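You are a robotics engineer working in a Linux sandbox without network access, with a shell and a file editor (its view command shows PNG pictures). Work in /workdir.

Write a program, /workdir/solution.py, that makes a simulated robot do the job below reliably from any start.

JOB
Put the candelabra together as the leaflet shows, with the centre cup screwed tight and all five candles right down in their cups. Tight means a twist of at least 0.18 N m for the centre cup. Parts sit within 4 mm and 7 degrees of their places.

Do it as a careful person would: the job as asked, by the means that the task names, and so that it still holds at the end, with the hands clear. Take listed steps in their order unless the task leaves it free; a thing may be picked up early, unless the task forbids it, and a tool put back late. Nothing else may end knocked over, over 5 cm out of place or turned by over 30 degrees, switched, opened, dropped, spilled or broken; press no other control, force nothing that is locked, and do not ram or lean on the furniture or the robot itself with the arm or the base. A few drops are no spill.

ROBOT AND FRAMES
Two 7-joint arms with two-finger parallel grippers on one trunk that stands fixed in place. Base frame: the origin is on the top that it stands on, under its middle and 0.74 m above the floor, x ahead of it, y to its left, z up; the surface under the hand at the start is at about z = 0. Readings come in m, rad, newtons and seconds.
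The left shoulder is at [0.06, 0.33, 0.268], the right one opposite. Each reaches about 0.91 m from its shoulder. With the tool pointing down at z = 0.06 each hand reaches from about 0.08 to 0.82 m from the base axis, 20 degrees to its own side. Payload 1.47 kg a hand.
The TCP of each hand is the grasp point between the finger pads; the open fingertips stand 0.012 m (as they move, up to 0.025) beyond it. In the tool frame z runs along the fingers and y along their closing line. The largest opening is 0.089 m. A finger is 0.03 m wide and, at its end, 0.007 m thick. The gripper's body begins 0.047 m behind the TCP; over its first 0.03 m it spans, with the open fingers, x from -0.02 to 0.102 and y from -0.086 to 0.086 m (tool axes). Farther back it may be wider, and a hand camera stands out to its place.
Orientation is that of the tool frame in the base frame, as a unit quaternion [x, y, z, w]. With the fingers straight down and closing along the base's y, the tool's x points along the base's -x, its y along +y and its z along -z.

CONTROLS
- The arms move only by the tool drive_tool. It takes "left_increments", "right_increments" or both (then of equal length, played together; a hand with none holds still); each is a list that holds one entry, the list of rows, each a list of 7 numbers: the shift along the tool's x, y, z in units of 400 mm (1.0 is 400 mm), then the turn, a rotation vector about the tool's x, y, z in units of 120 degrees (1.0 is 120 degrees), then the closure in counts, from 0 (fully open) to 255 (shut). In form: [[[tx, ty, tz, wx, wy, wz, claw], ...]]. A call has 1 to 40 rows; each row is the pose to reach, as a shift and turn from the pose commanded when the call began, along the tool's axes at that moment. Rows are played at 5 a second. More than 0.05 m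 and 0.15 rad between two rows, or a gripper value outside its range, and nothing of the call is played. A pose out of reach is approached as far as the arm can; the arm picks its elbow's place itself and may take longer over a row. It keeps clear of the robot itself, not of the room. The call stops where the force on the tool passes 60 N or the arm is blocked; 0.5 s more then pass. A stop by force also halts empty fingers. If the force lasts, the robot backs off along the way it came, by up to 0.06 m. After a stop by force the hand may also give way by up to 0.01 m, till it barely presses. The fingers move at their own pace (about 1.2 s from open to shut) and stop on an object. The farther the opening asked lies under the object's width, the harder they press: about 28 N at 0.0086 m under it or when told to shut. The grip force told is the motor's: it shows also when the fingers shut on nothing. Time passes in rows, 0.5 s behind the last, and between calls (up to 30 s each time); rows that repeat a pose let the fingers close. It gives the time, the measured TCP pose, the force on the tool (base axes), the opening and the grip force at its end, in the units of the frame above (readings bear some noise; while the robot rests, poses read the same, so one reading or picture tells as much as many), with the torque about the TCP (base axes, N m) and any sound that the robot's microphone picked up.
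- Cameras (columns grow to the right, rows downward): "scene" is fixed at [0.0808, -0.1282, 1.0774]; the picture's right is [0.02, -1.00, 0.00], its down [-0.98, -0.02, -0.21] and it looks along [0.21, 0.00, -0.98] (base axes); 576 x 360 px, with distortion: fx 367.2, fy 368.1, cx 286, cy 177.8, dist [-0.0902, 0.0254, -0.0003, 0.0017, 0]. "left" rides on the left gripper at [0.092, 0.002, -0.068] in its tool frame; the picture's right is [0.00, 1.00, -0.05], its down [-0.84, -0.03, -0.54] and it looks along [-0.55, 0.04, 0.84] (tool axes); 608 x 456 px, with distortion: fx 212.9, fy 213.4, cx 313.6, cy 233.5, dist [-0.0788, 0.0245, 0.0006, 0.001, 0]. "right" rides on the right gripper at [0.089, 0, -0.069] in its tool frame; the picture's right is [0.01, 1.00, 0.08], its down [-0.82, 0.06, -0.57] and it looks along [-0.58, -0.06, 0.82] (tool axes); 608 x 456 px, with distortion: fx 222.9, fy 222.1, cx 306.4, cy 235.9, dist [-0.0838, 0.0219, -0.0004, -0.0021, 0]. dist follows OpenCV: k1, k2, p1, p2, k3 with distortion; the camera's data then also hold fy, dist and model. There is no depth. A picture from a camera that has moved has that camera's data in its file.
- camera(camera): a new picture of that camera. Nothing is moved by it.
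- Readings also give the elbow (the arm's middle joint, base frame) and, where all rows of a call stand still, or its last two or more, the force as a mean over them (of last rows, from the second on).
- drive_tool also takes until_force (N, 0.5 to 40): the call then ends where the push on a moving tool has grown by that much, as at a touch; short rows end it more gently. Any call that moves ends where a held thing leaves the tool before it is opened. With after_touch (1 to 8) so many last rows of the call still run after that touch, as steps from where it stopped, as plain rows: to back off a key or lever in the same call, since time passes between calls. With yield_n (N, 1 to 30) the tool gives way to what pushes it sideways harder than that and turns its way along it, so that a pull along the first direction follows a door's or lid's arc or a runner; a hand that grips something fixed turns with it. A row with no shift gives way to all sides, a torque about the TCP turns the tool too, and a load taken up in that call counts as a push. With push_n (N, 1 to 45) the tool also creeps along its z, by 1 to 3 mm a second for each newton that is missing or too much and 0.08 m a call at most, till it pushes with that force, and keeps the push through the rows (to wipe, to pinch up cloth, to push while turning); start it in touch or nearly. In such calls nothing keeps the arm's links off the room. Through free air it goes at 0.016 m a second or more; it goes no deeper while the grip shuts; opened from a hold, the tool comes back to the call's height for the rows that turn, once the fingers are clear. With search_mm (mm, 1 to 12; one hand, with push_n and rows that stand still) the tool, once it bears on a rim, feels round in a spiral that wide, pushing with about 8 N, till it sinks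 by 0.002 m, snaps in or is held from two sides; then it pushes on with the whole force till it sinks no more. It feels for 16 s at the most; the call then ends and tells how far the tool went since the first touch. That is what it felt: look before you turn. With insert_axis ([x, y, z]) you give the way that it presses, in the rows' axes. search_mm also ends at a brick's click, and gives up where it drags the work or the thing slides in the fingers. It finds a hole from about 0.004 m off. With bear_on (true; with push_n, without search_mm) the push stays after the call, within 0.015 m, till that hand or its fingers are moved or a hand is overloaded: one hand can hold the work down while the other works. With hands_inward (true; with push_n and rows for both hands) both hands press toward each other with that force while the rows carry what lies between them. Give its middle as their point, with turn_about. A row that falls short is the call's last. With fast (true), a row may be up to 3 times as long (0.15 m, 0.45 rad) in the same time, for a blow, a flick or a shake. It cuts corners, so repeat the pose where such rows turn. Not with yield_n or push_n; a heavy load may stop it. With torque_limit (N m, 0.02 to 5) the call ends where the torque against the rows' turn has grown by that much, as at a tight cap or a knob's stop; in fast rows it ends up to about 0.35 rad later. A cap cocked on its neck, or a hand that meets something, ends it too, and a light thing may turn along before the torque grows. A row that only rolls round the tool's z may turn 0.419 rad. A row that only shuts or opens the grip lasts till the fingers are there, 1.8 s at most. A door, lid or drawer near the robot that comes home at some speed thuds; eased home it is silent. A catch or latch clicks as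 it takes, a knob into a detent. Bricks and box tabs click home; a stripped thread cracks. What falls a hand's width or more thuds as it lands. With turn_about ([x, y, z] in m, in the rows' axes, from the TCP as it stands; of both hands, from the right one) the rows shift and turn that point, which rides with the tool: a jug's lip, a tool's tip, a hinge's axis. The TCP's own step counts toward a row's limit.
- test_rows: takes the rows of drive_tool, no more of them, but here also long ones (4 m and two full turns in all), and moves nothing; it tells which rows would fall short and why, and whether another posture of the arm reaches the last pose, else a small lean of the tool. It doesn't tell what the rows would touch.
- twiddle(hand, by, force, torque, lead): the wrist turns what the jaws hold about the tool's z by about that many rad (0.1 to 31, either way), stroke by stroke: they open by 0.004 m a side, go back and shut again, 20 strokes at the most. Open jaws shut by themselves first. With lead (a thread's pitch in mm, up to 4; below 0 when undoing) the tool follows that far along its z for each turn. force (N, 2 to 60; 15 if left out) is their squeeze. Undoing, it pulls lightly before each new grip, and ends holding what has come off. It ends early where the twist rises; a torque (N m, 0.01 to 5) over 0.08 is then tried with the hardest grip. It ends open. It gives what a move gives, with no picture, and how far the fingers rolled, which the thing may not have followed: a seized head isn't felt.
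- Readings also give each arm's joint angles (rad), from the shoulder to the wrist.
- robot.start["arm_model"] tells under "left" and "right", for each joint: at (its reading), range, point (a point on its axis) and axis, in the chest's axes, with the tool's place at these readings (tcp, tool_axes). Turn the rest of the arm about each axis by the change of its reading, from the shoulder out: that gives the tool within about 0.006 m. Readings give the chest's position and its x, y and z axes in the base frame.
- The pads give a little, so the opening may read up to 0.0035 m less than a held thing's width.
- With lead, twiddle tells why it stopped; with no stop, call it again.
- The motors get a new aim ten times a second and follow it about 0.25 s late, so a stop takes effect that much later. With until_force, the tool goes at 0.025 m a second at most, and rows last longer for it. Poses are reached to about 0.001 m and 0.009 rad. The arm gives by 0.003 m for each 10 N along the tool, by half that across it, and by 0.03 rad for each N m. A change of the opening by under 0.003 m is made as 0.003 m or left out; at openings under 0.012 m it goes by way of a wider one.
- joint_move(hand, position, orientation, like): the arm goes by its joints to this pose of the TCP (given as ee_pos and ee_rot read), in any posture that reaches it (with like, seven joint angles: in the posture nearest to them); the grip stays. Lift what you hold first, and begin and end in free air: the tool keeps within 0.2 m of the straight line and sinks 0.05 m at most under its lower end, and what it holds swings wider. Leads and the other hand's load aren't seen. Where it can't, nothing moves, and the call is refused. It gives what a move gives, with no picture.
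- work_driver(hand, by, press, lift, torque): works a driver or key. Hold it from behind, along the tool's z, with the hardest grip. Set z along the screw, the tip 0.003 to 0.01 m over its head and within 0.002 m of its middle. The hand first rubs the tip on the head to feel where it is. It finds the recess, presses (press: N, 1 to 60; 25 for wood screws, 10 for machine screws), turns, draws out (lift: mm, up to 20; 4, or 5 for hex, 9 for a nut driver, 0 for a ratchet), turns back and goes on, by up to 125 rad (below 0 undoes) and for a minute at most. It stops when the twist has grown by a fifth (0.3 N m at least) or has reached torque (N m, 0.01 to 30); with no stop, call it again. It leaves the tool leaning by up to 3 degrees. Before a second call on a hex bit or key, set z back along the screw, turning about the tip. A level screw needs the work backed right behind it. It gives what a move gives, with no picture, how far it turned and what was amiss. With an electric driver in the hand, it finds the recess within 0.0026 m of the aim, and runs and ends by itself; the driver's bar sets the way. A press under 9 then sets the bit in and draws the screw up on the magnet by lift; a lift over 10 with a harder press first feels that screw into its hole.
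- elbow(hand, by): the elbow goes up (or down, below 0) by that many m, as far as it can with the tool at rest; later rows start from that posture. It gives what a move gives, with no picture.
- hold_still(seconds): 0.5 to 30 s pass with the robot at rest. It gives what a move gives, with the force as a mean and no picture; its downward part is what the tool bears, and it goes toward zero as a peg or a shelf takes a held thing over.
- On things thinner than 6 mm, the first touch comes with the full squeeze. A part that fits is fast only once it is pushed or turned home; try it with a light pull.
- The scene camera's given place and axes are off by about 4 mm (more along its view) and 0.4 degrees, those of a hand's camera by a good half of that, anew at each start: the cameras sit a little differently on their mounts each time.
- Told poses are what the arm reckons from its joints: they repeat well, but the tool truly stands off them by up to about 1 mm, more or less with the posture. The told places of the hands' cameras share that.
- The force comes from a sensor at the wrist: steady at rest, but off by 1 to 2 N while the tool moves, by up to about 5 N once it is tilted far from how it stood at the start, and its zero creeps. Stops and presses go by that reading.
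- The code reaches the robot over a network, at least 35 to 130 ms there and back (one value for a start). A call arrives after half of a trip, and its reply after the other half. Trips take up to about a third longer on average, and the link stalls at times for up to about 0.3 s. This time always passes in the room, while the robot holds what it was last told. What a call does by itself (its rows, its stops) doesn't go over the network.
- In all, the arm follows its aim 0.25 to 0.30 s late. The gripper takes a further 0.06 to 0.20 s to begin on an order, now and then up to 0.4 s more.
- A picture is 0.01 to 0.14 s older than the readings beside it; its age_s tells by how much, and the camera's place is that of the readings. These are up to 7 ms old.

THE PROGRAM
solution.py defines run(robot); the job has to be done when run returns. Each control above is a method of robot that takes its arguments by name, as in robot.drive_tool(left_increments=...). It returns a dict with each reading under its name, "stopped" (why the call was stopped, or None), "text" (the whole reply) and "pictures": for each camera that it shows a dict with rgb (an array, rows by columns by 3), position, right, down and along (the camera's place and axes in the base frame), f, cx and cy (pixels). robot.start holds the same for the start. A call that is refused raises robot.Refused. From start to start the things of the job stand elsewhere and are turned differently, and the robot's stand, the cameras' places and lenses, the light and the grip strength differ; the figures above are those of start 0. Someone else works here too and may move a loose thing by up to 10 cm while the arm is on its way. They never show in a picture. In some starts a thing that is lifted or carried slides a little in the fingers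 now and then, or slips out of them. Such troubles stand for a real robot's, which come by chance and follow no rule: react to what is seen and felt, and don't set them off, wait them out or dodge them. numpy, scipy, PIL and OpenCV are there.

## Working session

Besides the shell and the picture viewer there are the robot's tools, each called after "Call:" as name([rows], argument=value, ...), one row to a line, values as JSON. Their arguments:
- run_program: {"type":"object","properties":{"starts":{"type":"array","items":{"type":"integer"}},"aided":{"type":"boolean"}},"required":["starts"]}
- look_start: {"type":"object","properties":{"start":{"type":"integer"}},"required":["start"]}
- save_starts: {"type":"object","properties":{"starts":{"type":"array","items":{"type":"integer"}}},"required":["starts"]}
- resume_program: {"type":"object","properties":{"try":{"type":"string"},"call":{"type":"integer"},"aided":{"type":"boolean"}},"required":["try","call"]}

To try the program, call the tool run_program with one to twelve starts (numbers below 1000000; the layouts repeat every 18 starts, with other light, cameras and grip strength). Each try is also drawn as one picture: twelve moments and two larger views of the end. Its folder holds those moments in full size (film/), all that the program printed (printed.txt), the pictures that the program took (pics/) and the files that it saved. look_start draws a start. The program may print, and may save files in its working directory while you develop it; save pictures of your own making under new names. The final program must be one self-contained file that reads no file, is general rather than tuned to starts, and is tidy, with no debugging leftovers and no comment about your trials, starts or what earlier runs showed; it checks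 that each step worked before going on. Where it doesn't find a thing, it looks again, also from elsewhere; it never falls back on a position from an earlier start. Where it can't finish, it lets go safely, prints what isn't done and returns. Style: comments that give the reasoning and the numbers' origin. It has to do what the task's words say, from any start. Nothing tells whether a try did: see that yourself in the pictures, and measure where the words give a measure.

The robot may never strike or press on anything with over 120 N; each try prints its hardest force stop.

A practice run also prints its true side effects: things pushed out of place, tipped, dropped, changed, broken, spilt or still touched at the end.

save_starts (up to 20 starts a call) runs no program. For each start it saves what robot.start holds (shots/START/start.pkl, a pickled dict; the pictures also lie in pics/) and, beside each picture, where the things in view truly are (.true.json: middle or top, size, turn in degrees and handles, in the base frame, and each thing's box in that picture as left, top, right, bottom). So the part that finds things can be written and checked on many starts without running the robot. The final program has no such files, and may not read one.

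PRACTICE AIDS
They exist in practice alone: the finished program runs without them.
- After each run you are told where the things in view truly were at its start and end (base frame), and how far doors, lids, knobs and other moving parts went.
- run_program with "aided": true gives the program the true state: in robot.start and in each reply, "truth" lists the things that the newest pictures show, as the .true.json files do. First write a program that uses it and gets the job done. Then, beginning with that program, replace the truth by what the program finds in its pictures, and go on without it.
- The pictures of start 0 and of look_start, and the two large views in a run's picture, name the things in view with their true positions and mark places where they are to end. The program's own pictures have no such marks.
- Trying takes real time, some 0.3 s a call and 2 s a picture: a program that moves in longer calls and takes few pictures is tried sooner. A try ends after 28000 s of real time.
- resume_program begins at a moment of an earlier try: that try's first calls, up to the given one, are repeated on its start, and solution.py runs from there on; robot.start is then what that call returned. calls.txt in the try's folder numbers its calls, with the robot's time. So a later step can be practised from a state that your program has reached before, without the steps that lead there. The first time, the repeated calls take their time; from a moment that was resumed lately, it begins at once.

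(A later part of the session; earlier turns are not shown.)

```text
truly, at the start (base frame, m): long branch middle [0.546, 0.1, 0.02], turned 59.0 degrees; spacer bead middle [0.562, -0.118, 0.01], turned 119.0 degrees; short branch middle [0.322, -0.117, 0.02], turned -133.0 degrees; drip pan middle [0.519, 0.22, 0.005], turned 72.0 degrees; drip pan middle [0.279, 0.221, 0.005], turned -86.0 degrees; drip pan middle [0.667, 0.272, 0.005], turned -52.0 degrees; drip pan middle [0.548, 0.396, 0.005], turned -3.0 degrees; red candle middle [0.227, 0.103, 0.053], turned 32.0 degrees; red candle middle [0.181, 0.065, 0.053], turned -21.0 degrees; red candle middle [0.135, 0.027, 0.053], turned 121.0 degrees; red candle middle [0.242, 0.038, 0.053], turned -19.0 degrees; red candle middle [0.196, 0.0, 0.053], turned 37.0 degrees; centre cup middle [0.29, 0.125, 0.022], turned -122.0 degrees; candelabra foot middle [0.437, 0.132, 0.08], turned -97.0 degrees; candle holder block middle [0.2, 0.042, 0.011], turned -141.0 degrees; wax taper tin middle [0.326, -0.322, 0.065], turned -156.0 degrees
truly, at the end (base frame, m): long branch middle [0.443, 0.137, 0.115], turned -98.0 degrees; spacer bead middle [0.443, 0.136, 0.121], turned 88.0 degrees; short branch middle [0.443, 0.137, 0.153], turned -9.0 degrees; drip pan middle [0.519, 0.22, 0.005], turned 72.0 degrees; drip pan middle [0.279, 0.221, 0.005], turned -86.0 degrees; drip pan middle [0.667, 0.272, 0.005], turned -52.0 degrees; drip pan middle [0.548, 0.396, 0.005], turned -3.0 degrees; red candle middle [0.227, 0.103, 0.053], turned 32.0 degrees; red candle middle [0.181, 0.065, 0.053], turned -21.0 degrees; red candle middle [0.134, 0.027, 0.053], turned 121.0 degrees; red candle middle [0.242, 0.038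, 0.053], turned -19.0 degrees; red candle middle [0.196, 0.0, 0.053], turned 37.0 degrees; centre cup middle [0.377, 0.162, 0.021], turned 36.0 degrees; wax taper tin middle [0.326, -0.322, 0.065], turned -156.0 degrees; silver polish tin middle [0.184, -0.47, 0.05], turned -101.0 degrees
                                                                                                                                                                                                                                                                                                                                                                                                                                                                                                                                                                                                                                                                                                                                                                                                                                                                                                                                                                                                                                                                                                                                                                                                                                                                                                                                                                                                                                                                                                                                                                                                                                                                                                                                                                                                                                                                                                                                                                                                                                                                                                                                                                                             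                                                                                                                                                                                                                                                                                                                                                                         
cpu 795 calls 1198 views 382

start 311: the program ran to its end; ended at 2094 s after 1071 calls; force stops 0; side effects: cand knop on the floor; picture: runs/043_start311/film.png
truly, at the start (base frame, m): long branch middle [0.599, 0.157, 0.015], turned 44.0 degrees; spacer bead middle [0.385, 0.225, 0.005], turned 91.0 degrees; short branch middle [0.403, -0.141, 0.015], turned 67.0 degrees; drip pan middle [0.204, 0.233, -0.001], turned -156.0 degrees; drip pan middle [0.433, 0.05, -0.001], turned 130.0 degrees; drip pan middle [0.474, 0.257, -0.001], turned -135.0 degrees; drip pan middle [0.455, 0.166, -0.001], turned 88.0 degrees; red candle middle [0.198, -0.054, 0.048], turned -37.0 degrees; red candle middle [0.161, -0.101, 0.048], turned -159.0 degrees; red candle middle [0.123, -0.148, 0.048], turned -179.0 degrees; red candle middle [0.226, -0.115, 0.048], turned 140.0 degrees; red candle middle [0.189, -0.162, 0.048], turned 6.0 degrees; centre cup middle [0.319, -0.063, 0.017], turned -112.0 degrees; candelabra foot middle [0.325, 0.072, 0.074], turned -91.0 degrees; leaflet middle [0.725, 0.056, 0.126], turned -135.0 degrees; candle holder block middle [0.184, -0.12, 0.006], turned -128.0 degrees
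truly, at the end (base frame, m): long branch middle [0.325, 0.072, 0.11], turned -2.0 degrees; short branch middle [0.403, -0.141, 0.015], turned 67.0 degrees; drip pan middle [0.204, 0.233, -0.001], turned -156.0 degrees; drip pan middle [0.301, -0.2, -0.001], turned -94.0 degrees; drip pan middle [0.476, 0.258, -0.001], turned -133.0 degrees; drip pan middle [0.427, 0.187, -0.001], turned 24.0 degrees; red candle middle [0.198, -0.054, 0.048], turned -37.0 degrees; red candle middle [0.161, -0.101, 0.048], turned -159.0 degrees; red candle middle [0.123, -0.148, 0.048], turned -179.0 degrees; red candle middle [0.226, -0.115, 0.048], turned 140.0 degrees; red candle middle [0.189, -0.162, 0.048], turned 6.0 degrees; centre cup middle [0.319, -0.063, 0.017], turned -112.0 degrees; candle holder block middle [0.184, -0.12, 0.006], turned -128.0 degrees; wax taper tin middle [0.261, -0.414, 0.06], turned -110.0 degrees; silver polish tin middle [0.241, -0.525, 0.045], turned -162.0 degrees; candelabra foot middle [0.325, 0.072, 0.074], turned -91.0 degrees
                                                                                                                                                                                                                                                                                                                                                                                                                                                                                                                                                                                                                                                                                                                                                                                                                                                                                                                                                                                                                                                                                                                                                                                                                                                                                                                                                                              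                                                                                                                                                                                                                                                                                                                                                                                                                                                                                                                                                                                                                                                                                                                                                                                                                                                                                                                                                                                                                                                                                                                                                                                        
cpu 501 calls 1042 views 307
```

```bash
cd /workdir && for r in 302 303 305; do echo == $r; n=$(grep -n "stops so far" runs/043_start$r/printed.txt | head -1 | cut -d: -f1); sed -n "$((n-7)),$((n+3))p" runs/043_start$r/printed.txt | sed 's/ q \[[^]]*\]//; s/  */ /g' | cut -c1-250; done
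```

```text
== 302
 [574] travel<look_at<<genexpr> r [ 235.3 -383.6 314.1] e [-0.5 0.2 -0.2] yaw 29.8 lean 19.8 F [ 0.4 0. -0.1] M [ 0. 0.07 -0.01] op 88.8 t 1347.4 
 [575] look 135 right
 [576] travel<look_at<<genexpr> r [ 235.7 -383.5 314.3] e [-0.1 0.3 0. ] yaw 30.0 lean 20.1 F [ 0.4 0.3 -0.2] M [-0.02 0.07 0.01] op 88.8 t 1348.4 
 [577] look 136 right
* candidates candle [0.73, 0.33, 0.03, -0.1, -0.1] (3.4s)
 [578] travel<park<make_room r [ 304.9 -536.3 480.2] e [-0.2 -0.7 0.2] yaw 48.2 lean 0.1 F [ 0.2 0. -0.4] M [0.03 0.02 0.01] op 88.8 t 1354.5 
 [579] travel<look_at<<genexpr> l [431.6 31.4 320.8] e [0.4 1.7 0.4] yaw 116.9 lean 11.2 F [0.9 0.7 0.3] M [-0.1 0.12 -0.04] op 20.0 t 1358.7 
 [580] travel<look_at<<genexpr> l [ 349.3 -236.1 210.8] e [0. 0. 0.] yaw 76.0 lean 17.2 F [1.8 0.6 1.8] M [-0.02 0.16 -0.06] op 20.0 t 1360.2 STOP stopped (left hand): the force on the tool passed its limit at 131 N ( {'stops so far': '1, the hardest
 TROUBLE the left arm did not get there: stopped (left hand): the force on the tool passed its limit at 131 N (the readings are from after the stop); the commanded pose is now the measured one [snap 45]
* ==== recover candle after call 580 [snap 46]
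 [581] feel<free_hands<recover l [ 355. -221. 265.1] e [-1.7 -1.1 -3. ] yaw 76.0 lean 17.3 F [0.3 1. 0.2] M [-0.14 0.03 -0.01] op 20.0 t 1365.0 {'stops so far': '1, the hardest at 131 N'}
== 303
 [326] travel<look_at<<genexpr> l [222.5 66.4 304.5] e [-0.7 -0.2 -0.5] yaw 89.8 lean 0.2 F [-0.2 -0.5 0.1] M [ 0.04 -0.01 -0.01] op 88.7 t 722.7 
 [327] look 96 left
* candidates centre cup [0.24, 0.18, 0.24, 0.21] (3.1s)
 [328] travel<look_at<<genexpr> r [533.2 -85.8 138.1] e [ 0. -0.5 0.4] yaw 179.8 lean 0.1 F [-0.4 0.8 0. ] M [-0.13 -0.1 0.01] op 88.7 t 729.7 
 [329] look 97 right
 [330] travel<look_at<<genexpr> r [533.6 -85.7 229.8] e [ 0.4 0.1 -0.2] yaw 179.9 lean 0.2 F [-0.6 0.5 -0.3] M [-0.08 -0.12 0.02] op 88.7 t 731.9 
 [331] travel<look_at<<genexpr> r [559.2 -89.6 229.7] e [ 0.1 -0.2 -0.3] yaw -60.1 lean 0.0 F [-0.5 0.9 -0.2] M [-0.15 -0.09 0.02] op 88.7 t 735.1 
 [332] travel<look_at<<genexpr> r [565.9 -87.4 212.3] e [0. 0. 0.] yaw -60.3 lean 2.0 F [-0.7 0.7 -0.8] M [-0.12 -0.13 0.01] op 88.7 t 736.2 STOP stopped (right hand): the force on the tool passed its limit at 60 N ( {'stops so far': '1, the hardest 
 TROUBLE the right arm did not get there: stopped (right hand): the force on the tool passed its limit at 60 N (the readings are from after the stop); the commanded pose is now the measured one [snap 16]
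* ==== recover centre cup after call 332 [snap 17]
 [333] feel<free_hands<recover r [564.7 -88.5 273.8] e [ 0.7 -0.2 1.5] yaw -60.3 lean 2.1 F [-0.3 0.9 -0.3] M [-0.14 -0.08 0.01] op 88.7 t 740.0 {'stops so far': '1, the hardest at 60 N'}
== 305
 [1286] travel<look_at<<genexpr> l [ 179.6 -137.8 119.2] e [-0.2 -0.8 0.2] yaw 30.0 lean 0.2 F [-0.4 -0.4 -1.2] M [ 0.02 -0.04 0. ] op 88.7 t 2882.4 
 [1287] look 349 left
* identify candle 0.37 err [-10.5 -54. -30.7] tilt 90.4/0 (10.6s)
 [1288] travel<look_at<<genexpr> l [563.9 20.1 118.7] e [ 0.4 0.4 -0.3] yaw 180.0 lean 0.3 F [-0.2 0.1 -1. ] M [-0.05 -0.02 0. ] op 88.7 t 2897.0 
 [1289] look 350 left
 [1290] travel<look_at<<genexpr> l [563.6 20.7 169.9] e [-0.3 0.6 -0.1] yaw 179.8 lean 0.2 F [-0.3 0.4 -1.2] M [-0.07 -0.02 0. ] op 88.7 t 2898.4 
 [1291] travel<look_at<<genexpr> l [574.6 18.9 170.4] e [ 0.4 -0.2 0.4] yaw -59.8 lean 0.0 F [-0.5 0. -1.1] M [-0.03 -0.06 0. ] op 88.7 t 2901.5 
 [1292] travel<look_at<<genexpr> l [573.2 19.8 137.1] e [0. 0. 0.] yaw -59.7 lean 1.1 F [-0.7 0.1 0.6] M [0.11 0.01 0.02] op 88.7 t 2902.6 STOP stopped (left hand): the force on the tool passed its limit at 88 N (t {'stops so far': '1, the hardest at
 TROUBLE the left arm did not get there: stopped (left hand): the force on the tool passed its limit at 88 N (the readings are from after the stop); the commanded pose is now the measured one [snap 47]
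* ==== recover candle after call 1292 [snap 48]
 [1293] feel<free_hands<recover l [574. 19.1 198.4] e [0. 0.2 1.3] yaw -59.7 lean 0.7 F [-0.2 -0.5 -0.9] M [ 0.04 -0.02 0. ] op 88.7 t 2906.4 {'stops so far': '1, the hardest at 88 N'}
```

```bash
cd /workdir && wc -l src/*.py && cat src/p3_room.py
```

```text
   222 src/p1_shapes.py
   236 src/p2_edges.py
   383 src/p3_room.py
   169 src/p4_find.py
   240 src/p5_look.py
   355 src/p6_handle.py
   308 src/p7_job.py
  1913 total


# ---------------------------------------------------------------------------
# The table and what stands on it
# ---------------------------------------------------------------------------

class Table:
    """Wherever a camera has seen cloth, the sight line is free. All else counts as taken."""

    CELL = 0.01
    TALLEST = 0.28  # the leaflet, at 0.265, is the tallest thing on the table
    BASE = 0.11  # the radius of the arms' bases, which stand on it and may hide its corners

    def __init__(self, shoulders):
        self.level = -0.005  # midway in the range that the robot's stand allows, till it is felt
        self.shoulders = np.array(shoulders)
        self.xs, self.ys = 0.35 + span(0.75, self.CELL), span(1.0, self.CELL)  # all that the arms reach
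        self.cells = lattice(self.xs, self.ys, [0.0])
        self.heights = np.full(len(self.cells), self.TALLEST)
        self.edges = None

    def carve(self, view):
        for height in np.arange(0, self.TALLEST - 0.01, 0.02):
            open_cells = np.flatnonzero(self.heights > height)
            pixels = view.project(self.cells[open_cells] + (self.level + height) * Z)
            framed = view.frames(pixels)
            column, row = pixels[framed].round().astype(int).T
            self.heights[open_cells[framed][view.cloth[row, column] > 0]] = height
        bare = ndimage.binary_opening((self.heights == 0).reshape(len(self.xs), -1), np.ones((4, 4)))
        corners = np.vstack([self.cells[bare.ravel()], *(self.shoulders + spun(self.BASE * X, Z, 8))])
        self.edges = ConvexHull(corners[:, :2]).equations

    def inset(self, points):
        """How far points lie within the table's outline. Any side may be a wall, but for those behind the robot."""
        beyond = points[..., :2] @ self.edges[:, :2].T + self.edges[:, 2]
        return -np.where((self.edges[:, 0] < -0.3) & (points[..., 2:3] > self.TALLEST), -1, beyond).max(-1)

    def height_at(self, point):
        return self.heights[norm((self.cells - point)[:, :2]).argmin()]

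    def claim(self, thing):
        """Take a recognised part off the map; from now on its own shape stands for it."""
        # A standing candle has its block, 24 mm high, for up to 45 mm round it.
        in_block = thing.shape is CANDLE and thing.pose[2, 2] > 0.9
        close = np.flatnonzero(norm((self.cells - thing.middle)[:, :2]) < 0.2)
        close = close[cKDTree(thing.cloud[:, :2]).query(self.cells[close, :2])[0] < (0.045 if in_block else 0.025)]
        self.heights[close] = np.minimum(self.heights[close], 0.024 * in_block)

    def clutter(self):
        """Surface points of all that the map holds."""
        heights = self.heights * (self.inset(self.cells) > 0)
        lowest = ndimage.minimum_filter(heights.reshape(len(self.xs), -1), 3).ravel()
        layers = [self.cells[(lowest < z) & (z < heights)] + z * Z for z in np.arange(0.01, self.TALLEST, 0.02)]
        return np.concatenate(layers + [(self.cells + heights[:, None] * Z)[heights > 0]]) + self.level * Z


# ---------------------------------------------------------------------------
# The arms
# ---------------------------------------------------------------------------

HANDS = ("left", "right")
DOWN = turn(Y, np.pi)
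ROW_SHIFT, ROW_TURN = 0.02, 0.1  # an easy pace, at 5 rows a second


class Trouble(Exception):
    """A step did not work out."""


class NoWay(Trouble):
    """A move was not made, so nothing has been disturbed."""


class Hopeless(Exception):
    """Trying again is of no use."""


def pinch(gap, margin):
    """A cost that is 0 with the margin kept and 1 at touch."""
    return (1 - gap / margin).clip(0, None) ** 2


TOO_RISKY = 1.25  # a little over 1, since the hand and the map are modelled on the large side


def box_gap(points, boxes):
    """Each point's distance from the nearest box; below zero inside."""
    beyond = np.maximum(boxes[:, None, 0] - points, points - boxes[:, None, 1])
    return (norm(beyond.clip(0, None)) + beyond.max(-1).clip(None, 0)).min(0)


def straight(start, goal, step):
    """Poses a row apart, from start (left out) to goal."""
    move = inv(start) @ goal
    rows = int(max(norm(place(move)) / step, norm(rotvec(move)) / ROW_TURN)) + 1
    shares = np.arange(1, rows + 1) / rows
    return start @ shift(shares[:, None] * place(move)) @ turn(rotvec(move), shares)


def legs(a, b, step):
    """Joint angles from a (left out) to b; the last joint has a short lever and may go thrice as far."""
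    return np.linspace(a, b, int(np.ceil((abs(b - a) / (1, 1, 1, 1, 1, 1, 3)).max() / step)) + 1)[1:]


class Arm:
    def __init__(self, robot, name):
        self.robot, self.name, self.reading = robot, name, robot.start
        model, chest = robot.start["arm_model"][name], shift(robot.start["chest position"])
        chest[:3, :3] = np.transpose(robot.start["chest axes"])
        self.rest, self.range = np.array(model["at"]), np.array(model["range"])
        self.pivots, self.axes = carry(chest, np.array(model["point"])), unit(np.array(model["axis"]) @ chest[:3, :3].T)
        self.rest_tool = shift(model["tcp"])
        self.rest_tool[:3, :3] = np.transpose(model["tool_axes"])
        self.rest_tool = chest @ self.rest_tool
        self.shoulder = self.pivots[0]
        self.mount = Mount()
        self.aim, self.claw = self.pose, 0
        # The thing in the hand, the grasp chosen, its true pose in the tool frame, and the opening at which it was taken.
        self.held, self.grasp, self.grip, self.width = None, None, None, 0.0
        self.tried = []  # tool poses that it has gone for in the present step
        self.first_view = self.look()
        self.eye = carry(inv(self.pose), self.first_view.eye)

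    def read(self, what):
        return np.array(self.reading[f"{self.name}_{what}"], float)

    @property
    def pose(self):
        return shift(self.read("ee_pos")) @ turn(Rotation.from_quat(self.read("ee_rot")).as_rotvec())

    @property
    def opening(self):
        return float(self.read("opening"))

    def look(self):
        picture = self.robot.camera(camera=self.name)["pictures"][self.name]
        return View(picture, self.mount, self.pose, self.opening)

    def chain(self, angles):
        """Tool poses, joint pivots and joint axes for rows of joint angles."""
        pose, pivots, axes = shift(0 * angles[:, :3]), [], []
        for pivot, axis, angle in zip(self.pivots, self.axes, (angles - self.rest).T):
            pivots.append(pose[:, :3, :3] @ pivot + place(pose))
            axes.append(pose[:, :3, :3] @ axis)
            pose = pose @ about(pivot, turn(axis, angle))
        return pose @ self.rest_tool, np.stack(pivots, 1), np.stack(axes, 1)

    def solve(self, poses):
        """Joint angles for tool poses with the elbow up (third joint at 0), and by how much they miss."""
        bearing = heading(place(poses) - 0.25 * poses[:, :3, 2] - self.shoulder)
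        side = np.sign(self.axes[0, 2])  # the arms mirror each other
        angles = np.tile([0, 0, 0, 1.2, 0, 1.2, 0.0], (len(poses), 1))
        angles[:, 0] = side * bearing
        angles[:, 6] = side * (bearing - heading(poses[:, :3, 1]) - np.pi / 2)
        for _ in range(14):
            tool, pivots, axes = self.chain(angles)
            error = np.hstack([place(poses) - place(tool), 0.3 * rotvec(poses @ inv(tool))])
            jacobian = np.dstack([np.cross(axes, place(tool)[:, None] - pivots), 0.3 * axes])
            jacobian[:, 2] = 0
            step = (jacobian @ np.linalg.solve(jacobian.swapaxes(1, 2) @ jacobian + 1e-4 * np.eye(6), error[..., None]))[..., 0]
            angles += step / np.maximum(1, abs(step).max(1, keepdims=True) / 0.4)
        return wrap(angles), norm(error)

    def balls(self, angles):
        """The arm as spheres (x, y, z, radius): upper arm and elbow, forearm and wrist, hand, camera."""
        tool, pivots, _ = self.chain(angles)
        shoulder, elbow, wrist, flange = pivots[:, 0], pivots[:, 3], pivots[:, 5], pivots[:, 6]
        eye = tool[:, :3, :3] @ self.eye + place(tool)
        spheres = [(a + share * (b - a), radius) for a, b, sizes in (
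            (shoulder, elbow, {0: 0.11, 0.35: 0.08, 0.7: 0.09, 1: 0.11}),
            (elbow, wrist, {0.25: 0.08, 0.5: 0.06, 0.75: 0.06, 1: 0.07}),
            (flange, place(tool), {-0.6: 0.06, 0: 0.06, 0.5: 0.08, 0.9: 0.05})) for share, radius in sizes.items()]
        return np.stack([np.c_[centre, np.full(len(angles), radius)] for centre, radius in spheres + [(eye, 0.035)]], 1)

    def note(self, reading, aim=None):
        """Take in a reply. Tells why the arm stopped early, or None."""
        self.reading = reading
        # Rows count from the commanded pose, which the motors follow in steps of 1 mm and 0.5 degrees.
        # Keeping track of it avoids adding up these roundings.
        self.aim = self.pose if aim is None or self.miss(aim) > 4 * MM else aim
        if self.held:
            self.held.pose = self.pose @ self.grip
            if self.opening < self.width - 3 * MM:
                lost, self.held = self.held, None
                raise Trouble(f"the {lost.shape.name} slipped out of the {self.name} hand")
        return reading["stopped"]

    def miss(self, goal):
        return apart(self.pose, goal)

    def drive(self, poses, **options):
        moves = inv(self.aim) @ poses
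        rows = np.c_[place(moves) / 0.4, rotvec(moves) / (120 * DEG), np.full(len(moves), self.claw)]
        return self.note(self.robot.drive_tool(**{f"{self.name}_increments": [rows.tolist()]}, **options), poses[-1])

    def move(self, *goals):
        rows = [[*straight(start, goal, ROW_SHIFT), goal] for start, goal in zip((self.aim, *goals), goals)]
        if self.drive(np.concatenate(rows)) or self.miss(goals[-1]) > 0.01:
            raise Trouble(f"the {self.name} hand was held up")

    def feel(self, goal, force, step=4 * MM):
        """Move toward a pose till the push has grown by so many newtons. Tells whether it did."""
        start, way = self.aim, place(goal) - place(self.aim)
        if not self.drive(straight(start, goal, max(step, norm(way) / 39)), until_force=force):
            return False
        self.aim = shift(unit(way) * (unit(way) @ (place(self.pose) - place(goal)))) @ goal
        return True

    def press(self, force, seconds, wring=0.0, **options):
        """Push the load down along its axis, following whatever gives way, and turn it to and fro by wring."""
        # The last stroke is a clockwise one: had the centre cup followed its candle, that would draw it tight again.
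        rolls = turn(Z, wring * np.sin(np.arange(1, round(5 * seconds) + 1) * np.pi / 8) ** 2)
        load = self.grip if self.held else DOWN
        self.drive(self.aim @ load @ rolls @ inv(load), push_n=force, insert_axis=(-load[:3, 2]).tolist(), **options)
        self.aim = self.pose

    def swing(self, goal, angles):
        try:
            reply = self.robot.joint_move(hand=self.name, position=place(goal).tolist(), like=angles.tolist(),
                                          orientation=Rotation.from_matrix(goal[:3, :3]).as_quat().tolist())
        except self.robot.Refused as refusal:
            raise NoWay(f"the {self.name} arm refused a move: {refusal}") from refusal
        if self.note(reply, goal):
            raise Trouble(f"the {self.name} arm did not get there: {reply['stopped']}")

    def open_to(self, opening):
        self.claw = int(np.clip(255 * (1 - opening / WIDEST), 0, 255))
        self.drive(np.array([self.aim] * 2))


class Planner:
    """Moves the arms clear of the table, the things on it and each other."""

    def __init__(self, robot):
        self.robot, self.arms = robot, [Arm(robot, name) for name in HANDS]
        self.table, self.things = Table([arm.shoulder for arm in self.arms]), []
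        fixed = [View(picture, Mount()) for name, picture in robot.start["pictures"].items() if name not in HANDS]
        for view in fixed + [arm.first_view for arm in self.arms]:
            self.table.carve(view)

    def other(self, arm):
        return self.arms[arm is self.arms[0]]

    def obstacles(self, skip=()):
        return np.concatenate([self.table.clutter()] + [thing.cloud for thing in self.things if thing not in skip])

    def judge(self, arm, opening, points, alone=False):
        """A function that gives the risk of tool poses: 0 is easy, from 1 on something touches or is out of reach.

        points are the obstacles on the table. alone leaves out the hand's load and the other arm, which will make room.
        """
        bodies = [(np.eye(4), hand_boxes(opening))]
        if arm.held and not alone:
            bodies.append((arm.grip, np.array([[arm.held.shape.low, arm.held.shape.high]])))
        corners = np.concatenate([carry(frame, lattice(*box.T)) for frame, boxes in bodies for box in boxes])
        tree = cKDTree(points)
        # The camera pole at the origin and the arms' columns are higher than the table's map.
        balls = [(0, 0, z, 0.05) for z in np.arange(0.05, 0.9, 0.05)]
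        balls += [(*a.shoulder[:2], z, 0.065) for a in self.arms for z in np.arange(0.05, 0.3, 0.05)]
        rival = self.other(arm).balls(self.other(arm).read("joint angles")[None])[0]
        balls = np.vstack([balls, rival[:1] if alone else rival])

        def gap(pose, spots):
            return np.min([box_gap(carry(inv(pose @ frame), spots), boxes) for frame, boxes in bodies], axis=0)

        def risk(poses, angles=None):
            angles, miss = arm.solve(poses) if angles is None else (angles, np.zeros(len(poses)))
            spare = np.minimum(angles - arm.range[:, 0], arm.range[:, 1] - angles)
            links, outer = arm.balls(angles)[:, 2:9], carry(poses, corners)
            centres, radii = links[:, 2:, :3], links[:, 2:, 3]  # of the forearm and wrist
            cost = norm(np.transpose([
                np.minimum(miss / MM, 10),
                pinch(spare, 0.45).sum(1),  # near a joint's end the elbow swings out
                pinch(2.75 - angles[:, 3], 0.4) + pinch(angles[:, 3] - 0.5, 0.4),  # the elbow folded up, or straight
                pinch(angles[:, 5] - 0.1, 0.4),  # a straight wrist is singular
                pinch(2.2 - abs(angles[:, 4]), 0.7),
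                pinch((norm(centres[:, :, None] - balls[:, :3]) - radii[..., None] - balls[:, 3]).min((1, 2)), 0.03),
                pinch((tree.query(centres, distance_upper_bound=0.15)[0] - radii).min(1), 0.03),
                pinch((self.table.inset(links) - links[..., 3]).min(1) + 0.02, 0.04),
                pinch(self.table.inset(outer).min(1) + 0.01, 0.04),
                pinch(outer[..., 2].min(1) - self.table.level, 1.5 * MM),
                pinch(carry(poses, arm.eye[None])[:, 0, 2] - 0.02 - self.table.level, 0.015)]))
            for index in np.flatnonzero(cost < 5):
                pose = poses[index]
                near = points[((points > outer[index].min(0) - 0.02) & (points < outer[index].max(0) + 0.02)).all(1)]
                cost[index] = norm([cost[index], pinch(gap(pose, near).min(initial=1), 0.02),
                                    pinch((gap(pose, balls[:, :3]) - balls[:, 3]).min(), 0.03)])
            return cost

        return risk

    def routes(self, arm, goal):
        """Ways to a goal as lists of joint angles, the plainest and lowest first."""
        ends = np.array([arm.pose, goal])
        now, ((_, end), (_, short)) = arm.read("joint angles"), arm.solve(ends)
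        floors = [0] + [z for z in (0.17, 0.23, 0.29, 0.35, 0.42) if z > ends[:, 2, 3].min()]
        # A detour rolls the hand at one spot of the way only, drawn in toward the shoulder and away from walls.
        for detour, floor in itertools.product([None, *lattice((0.5, 0, 1), (0, 0.1, 0.2))], floors):
            lifts = (floor - ends[:, 2, 3]).clip(0, None)
            corners, miss = arm.solve(shift(lifts[:, None] * Z) @ ends)
            a, b = np.where(lifts[:, None] > 0, corners, [now, end])
            route, misses = [now, a, b, end], [short, *miss[lifts > 0]]
            if detour is not None:
                spot = arm.chain((a + detour[0] * (b - a))[None])[0]
                via, miss = arm.solve(shift(detour[1] * unit((arm.shoulder - place(spot)) * (1, 1, 0))) @ spot)
                route[2:2] = np.r_[via[0, :6], a[6]], np.r_[via[0, :6], b[6]]
                misses.append(miss[0])
            if max(misses) < MM:
                yield route

    def travel(self, arm, goal, yielding=False):
        """Long moves go by the joints: along rows the arm would swing its elbow out as the hand turns."""
        if not yielding:
            self.make_room(arm, goal)
        risk = self.judge(arm, arm.opening, self.obstacles([arm.held]))
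        best, least = None, 1
        for route in self.routes(arm, goal):
            angles = np.concatenate([route[:1]] + [legs(a, b, 0.06) for a, b in zip(route, route[1:])])
            risks = risk(arm.chain(angles)[0], angles)
            # A tight start or goal is no fault of the way; what counts is a risk that rises in between.
            worst = (risks - np.maximum(np.minimum.accumulate(risks), np.minimum.accumulate(risks[::-1])[::-1])).max()
            if worst < least - 0.05 and risks[-1] < TOO_RISKY:
                best, least = route, worst
            if least < 0.1:
                break
        if best is None:
            raise NoWay(f"no free way for the {arm.name} hand")
        for angles in np.concatenate([legs(a, b, 1.0) for a, b in zip(best, best[1:])])[:-1]:
            arm.swing(arm.chain(angles[None])[0][0], angles)
        arm.swing(goal, best[-1])

    def make_room(self, arm, goal):
        """Take the other arm away from this one's way to a goal."""
        ways = [np.linspace(*arm.solve(shift(rise * Z) @ np.array([arm.pose, goal]))[0], 6) for rise in (0, 0.15)]
        self.park(self.other(arm), arm.balls(np.concatenate(ways)).reshape(-1, 4))

    def park(self, arm, busy):
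        """If an arm is near these spheres, draw it in, high up by its shoulder."""
        def crowding(angles):
            balls = arm.balls(angles)[:, 2:, None]
            return pinch((norm(balls[..., :3] - busy[:, :3]) - balls[..., 3] - busy[:, 3]).min((1, 2)), 0.25)

        now = crowding(arm.read("joint angles")[None])[0]
        if now < 0.3:
            return
        outward = np.sign(arm.shoulder[1]) * np.arange(-40, 121, 20) * DEG  # never behind the camera pole
        bearing, radius, height, roll = lattice(outward, (0.23, 0.32), (0.34, 0.48, 0.62), span(1.6, 1.6)).T
        spots = (shift(arm.shoulder * (1, 1, 0)) @ turn(Z, bearing) @ shift(np.c_[radius, 0 * radius, height])
                 @ turn(Z, np.pi + roll) @ DOWN)
        crowded, risk = crowding(arm.solve(spots)[0]), self.judge(arm, arm.opening, self.obstacles())(spots)
        cost = crowded + risk + 0.3 * height + 0.1 * arm.miss(spots)
        for index in np.argsort(cost)[:12]:
            if risk[index] < 0.7 and crowded[index] < 0.8 * now:
                with contextlib.suppress(NoWay):
                    self.travel(arm, spots[index], yielding=True)
                    return

    def look_at(self, point, distance, arms=None, bearing=None):
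        """A picture of a point from above, by the hand that gets there best; None if neither does.

        With a bearing the camera stands 25 degrees off the vertical to that side.
        """
        yaw, lean, slant = lattice(np.arange(12) * 30 * DEG, (0, 20 * DEG), (15 * DEG, 25 * DEG, 35 * DEG)).T
        # The fingers hide what lies more than 40 degrees from the tool's axis.
        rays = np.c_[-np.sin(slant), 0 * slant, np.cos(slant)]
        poses = shift(point) @ turn(Z, yaw) @ turn(Y, lean) @ DOWN
        sight = -(poses[:, :3, :3] @ rays[..., None])[..., 0]
        wanted = Z if bearing is None else (turn(Z, bearing) @ turn(Y, 25 * DEG))[:3, 2]
        options = []
        for arm in arms or [arm for arm in self.arms if not arm.held]:
            spots = poses @ shift(-distance * rays - arm.eye)
            risk = self.judge(arm, WIDEST, self.obstacles(), alone=True)(spots)
            cost = risk + 0.5 * norm(sight - wanted) + 0.2 * abs(slant - 25 * DEG) + 0.2 * arm.miss(spots)
            options += [(cost[i], arm, spots[i]) for i in np.argsort(cost)[:2] if risk[i] < 0.7]
        for _, arm, spot in sorted(options, key=lambda option: option[0]):
            with contextlib.suppress(NoWay):
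                self.travel(arm, spot)
                if arm.claw:
                    arm.open_to(WIDEST)
                view = arm.look()
                self.table.carve(view)
                return view
        return None
```

```bash
cd /workdir && cat src/p5_look.py
```

```text
# ---------------------------------------------------------------------------
# Looking round
# ---------------------------------------------------------------------------

KIT = {LONG: 1, SHORT: 1, PAN: 4, BEAD: 1, CANDLE: 5, CUP: 1}
BRANCHES = (LONG, SHORT)
# The least agreement at which a part counts as seen: well over half of what it gives in its true place.
SEEN = {FOOT: 0.3, LONG: 0.3, SHORT: 0.3, PAN: 0.5, BEAD: 0.42, CANDLE: 0.47, CUP: 0.28}
STUD_TOP = 0.161


def upright(thing):
    return thing.pose[2, 2] > 0.9


def round_from_above(thing):
    return thing.shape not in BRANCHES and abs(thing.pose[2, 2]) > 0.9


def plumb(arm, point):
    """The tool at that point, straight down and rolled as it is now."""
    return shift(point) @ turn(Z, heading(arm.pose[:3, 1]) - np.pi / 2) @ DOWN


class Lookout(Planner):
    """Finds the parts and keeps their places up to date."""

    def __init__(self, robot):
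        super().__init__(robot)
        self.foot, self.built = None, []  # built: the foot and all that is on it

    def look_round(self):
        """Roll each hand on the spot, to learn how far the table extends before the arms go anywhere."""
        for arm in self.arms:
            start = arm.pose
            for roll in (110 * DEG, -110 * DEG):
                with contextlib.suppress(NoWay):
                    self.travel(arm, start @ turn(Z, roll), yielding=True)
                    self.table.carve(arm.look())

    def survey(self, again):
        """Pictures of the whole table; each time again they are taken from another side."""
        views, bearing = [], again * 2.1 if again else None
        for arm in self.arms[::-1]:
            for row, y in enumerate((0.09, 0.29, 0.5)):
                for x in (0.58, 0.38, 0.18)[::(-1) ** row]:
                    point = np.array([x, np.sign(arm.shoulder[1]) * y, self.table.level])
                    if self.table.inset(point) > 0:
                        views.append(self.look_at(point, 0.4, [arm], bearing) or self.look_at(point, 0.45, None, bearing))
        return [view for view in views if view]

    def circle(self, point, distances, arms=None):
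        """Pictures of a point from all round, one for each distance."""
        views = (self.look_at(point, distance, arms, 2 * np.pi * index / len(distances))
                 for index, distance in enumerate(distances))
        return [view for view in views if view]

    def identify(self, thing):
        """Tell from close by how a part lies, and how well it agrees then."""
        shape, others = thing.shape, [t for t in self.things if t is not thing]
        close = max(0.2, 2 * shape.radius)
        views = self.circle(thing.middle, [close] * 3) or self.circle(thing.middle, [close + 0.1] * 3)
        stride, swing = (np.pi, 6 * DEG) if shape in BRANCHES else (60 * DEG, 30 * DEG)  # a branch's line is plain from afar
        fits = []
        for rest, period in RESTS[shape] if views else ():
            for yaw in heading(thing.pose[:3, 0]) + np.arange(0, period or 1, stride):
                pose = shift(thing.middle) @ turn(Z, yaw) @ rest @ shift(-shape.middle)
                guess = Thing(shape, rested(shape, pose, self.table.level))
                # The rarer ways to lie have to fit clearly better. Candles are mostly propped up, by their block.
                doubt = 0.06 * (rest is INVERTED and shape is not PAN)
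                fits.append((track([guess], views, others, 0.024, swing * bool(period)), doubt, copy.copy(guess)))
                if shape is not FOOT and fits[-1][0] > 0.4 * max(fit[0] for fit in fits):
                    fits.append((prop_up(guess, views, others), doubt + 0.1 * (shape is not CANDLE), guess))
        possible = [(score, doubt, guess.pose) for score, doubt, guess in fits
                    if guess.cloud[:, 2].min() > self.table.level - 3 * MM and not pierces(guess, others)]
        score, _, thing.pose = max(possible, key=lambda fit: fit[0] - fit[1], default=(0, 0, thing.pose))
        return score

    def find(self, wanted, views, fallen=False):
        """Those parts of the wanted shapes that the pictures show; they join the known things."""
        plan, found = Plan(self.table, views, self.things), []
        for shape in (shape for shape in (FOOT, *KIT) if shape in wanted):
            count, refuted = wanted.count(shape), []
            for score, thing in candidates(shape, plan, views, self.things):
                if count == 0 or len(refuted) == 4:
                    break
                # A fallen part may lie on one of another kind.
                if score < SEEN[shape] / 3 or hugs(thing, refuted + [t for t in self.things if t.shape is shape or not fallen]):
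                    continue
                proposal = copy.copy(thing)
                self.things.append(thing)
                if fallen or shape is CUP or score < SEEN[shape] or not upright(thing):
                    score = self.identify(thing)
                elif shape is CANDLE:  # the holes of its block end 4 mm above the table
                    thing.pose = shift(4 * MM * Z) @ thing.pose
                if score < SEEN[shape] + 0.15 * hugs(thing, self.things):
                    self.things.remove(thing)
                    refuted.append(proposal)
                else:
                    self.table.claim(thing)
                    found.append(thing)
                    count -= 1
        return found

    def has_strayed(self, thing, views):
        """Whether the pictures show that a thing is gone from its place. If it was only nudged, they are followed."""
        shown, others, nudged = clearest(thing, views, 4), [t for t in self.things if t is not thing], copy.copy(thing)
        if len(shown) < 2:
            return False
        score = track([nudged], shown, others, 0.012, 0 if round_from_above(thing) else 0.012 / thing.shape.radius)
        if score > SEEN[thing.shape] and apart(nudged.pose, thing.pose) > 5 * MM:
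            thing.pose = nudged.pose
        return score < 0.8 * SEEN[thing.shape]

    def find_again(self, thing):
        """The pose of a thing that isn't where it was: look close by first, then all over the table."""
        last = thing.middle * (1, 1, 0) + self.table.level * Z
        for attempt in range(4):
            # While the hands look for it, it stays among the obstacles.
            views = self.survey(attempt - 1) if attempt else self.circle(last, [0.42] * 4)
            # In falling, it may have knocked others out of place.
            lost = [thing] + [t for t in self.things if t not in self.built + [thing]
                              and (attempt or norm(t.middle - last) < 0.3) and self.has_strayed(t, views)]
            everything, poses = self.things, {}
            self.things = [t for t in everything if t not in lost + self.built * (thing is self.foot)]
            try:
                found = self.find([t.shape for t in lost], views, fallen=thing is not self.foot)
            finally:
                self.things = everything
            for old, new in sorted(itertools.product(lost, found), key=lambda pair: norm(pair[0].middle - pair[1].middle)):
                if old.shape is new.shape and old not in poses and new in found:
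                    poses[old] = new.pose
                    found.remove(new)
            for stray in lost[1:]:
                stray.pose = poses.get(stray, stray.pose)
            if thing in poses:
                return poses[thing]
        raise Hopeless(f"the {thing.shape.name} is nowhere to be seen")

    def sight_post(self, views):
        """Find which way the foot's square post faces."""
        post = [view.near(carry(self.foot.pose, 0.125 * Z), 0.03) for view in views]
        poses = self.foot.pose @ turn(Z, np.arange(-45, 45, 3) * DEG)
        scores = [agreement([Thing(FOOT, pose)], post)[0] for pose in poses]
        self.foot.pose = poses[ndimage.gaussian_filter1d(scores, 1, mode="wrap").argmax()]
        refine([self.foot], post, [0, 0, 0, 0, 0, 2 * DEG], reaches=(2, 1.5))

    def circle_post(self, arms=None):
        """Five sides, so that each picture sees the square at another angle."""
        return self.circle(carry(self.foot.pose, 0.13 * Z), (0.22, 0.15, 0.22, 0.15, 0.22), arms)

    def feel_level(self, arm):
        """Touch the foot's stud with the shut fingers: that gives the table's level."""
        over = plumb(arm, carry(self.foot.pose, (STUD_TOP + fingertip(0)) * Z))
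        self.travel(arm, shift(0.02 * Z) @ over)
        arm.open_to(0)
        touched = arm.feel(shift(-0.008 * Z) @ over, 2, step=MM)
        level = place(arm.pose)[2] - fingertip(0) - STUD_TOP
        arm.move(shift(0.03 * Z) @ over)
        if not touched:
            raise Trouble("the foot's stud is not where it was seen")
        self.table.level, self.foot.pose = level, rested(FOOT, self.foot.pose, level)

    def calibrate(self):
        """Learn how each hand's camera sits, from pictures all round the foot."""
        foot, taken = self.foot, []
        for arm in sorted(self.arms, key=lambda arm: norm(arm.shoulder - foot.middle)):
            arm.mount.error = np.eye(4)
            views = self.circle_post([arm])
            if len(views) < 2:
                continue
            seek([foot], views, 0.012)
            for _ in range(2):
                refine([foot], views, [5 * MM, 5 * MM, 5 * MM * (not taken), 0, 0, 0], mount=arm.mount, reaches=(5, 3, 2, 1.5))
                if not taken:
                    self.sight_post(views)
            if min(agreement([foot], [view])[0] for view in views) < SEEN[FOOT]:
                raise Trouble("the foot can't be made out clearly")
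            if not taken:
                self.feel_level(arm)
                refine([foot], views, [2 * MM, 2 * MM, 0, 0, 0, 0], mount=arm.mount)
            taken += views
        self.sight_post(taken)

    def missing(self):
        return [shape for shape, count in KIT.items() for _ in range(count - sum(t.shape is shape for t in self.things))]

    def take_stock(self):
        """Find the foot, calibrate on it, then find the other parts."""
        views = [arm.first_view for arm in self.arms]
        self.look_round()
        for again in range(4):
            with contextlib.suppress(Trouble):
                views = self.survey(again) + views * (again == 0)
                if not self.built:
                    self.things = []
                    for self.foot in self.find([FOOT], views):
                        self.calibrate()
                        self.built = [self.foot]
                if self.built and len(self.missing()) == len(self.find(self.missing(), views)):
                    return
        raise Hopeless("not found: " + ", ".join(shape.name for shape in (self.missing() if self.built else [FOOT])))

    def sight_stand(self, views):
        """Bring the place of the foot and all on it up to date. Tells whether it is still about there."""
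        if not views:
            return False
        before = [thing.pose for thing in self.built]
        seek(self.built, views, 0.012, others=self.things)
        for thing in self.built:
            if thing.shape in BRANCHES:  # each has 6 degrees of play to either side on the post
                group = [thing] + [t for t in self.built if abs(carry(inv(thing.pose), t.middle)[0]) > 0.05]
                swings = about(thing.middle, turn(Z, span(14 * DEG, 0.5 * DEG)))
                best = swings[agreement(group, views, swings, self.things, blur=1).argmax()]
                for member in group:
                    member.pose = best @ member.pose
                refine(group, views, [0, 0, 0, 0, 0, DEG], self.things, reaches=(2.5, 1.5))
        if track(self.built, views, self.things, 0, DEG * (len(self.built) > 1)) > SEEN[FOOT]:
            return True
        for thing, pose in zip(self.built, before):
            thing.pose = pose
        return False

    def regain_stand(self):
        """Make sure of the stand's place after a mishap, which may have shifted or turned it."""
        if self.sight_stand(self.circle(self.foot.middle, [0.35] * 2)):
            return
        motion = shift(place(self.find_again(self.foot)) - place(self.foot.pose))
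        for thing in self.built:
            thing.pose = motion @ thing.pose
        bare = len(self.built) == 1
        views = self.circle_post() if bare else self.circle(self.foot.middle, [0.35] * 3)
        if views:
            track(self.built, views, self.things, 0.004, 0 if bare else np.pi)
        if not self.sight_stand(views):
            raise Trouble("the foot can't be made out clearly")
        if bare:
            self.sight_post(views)
```

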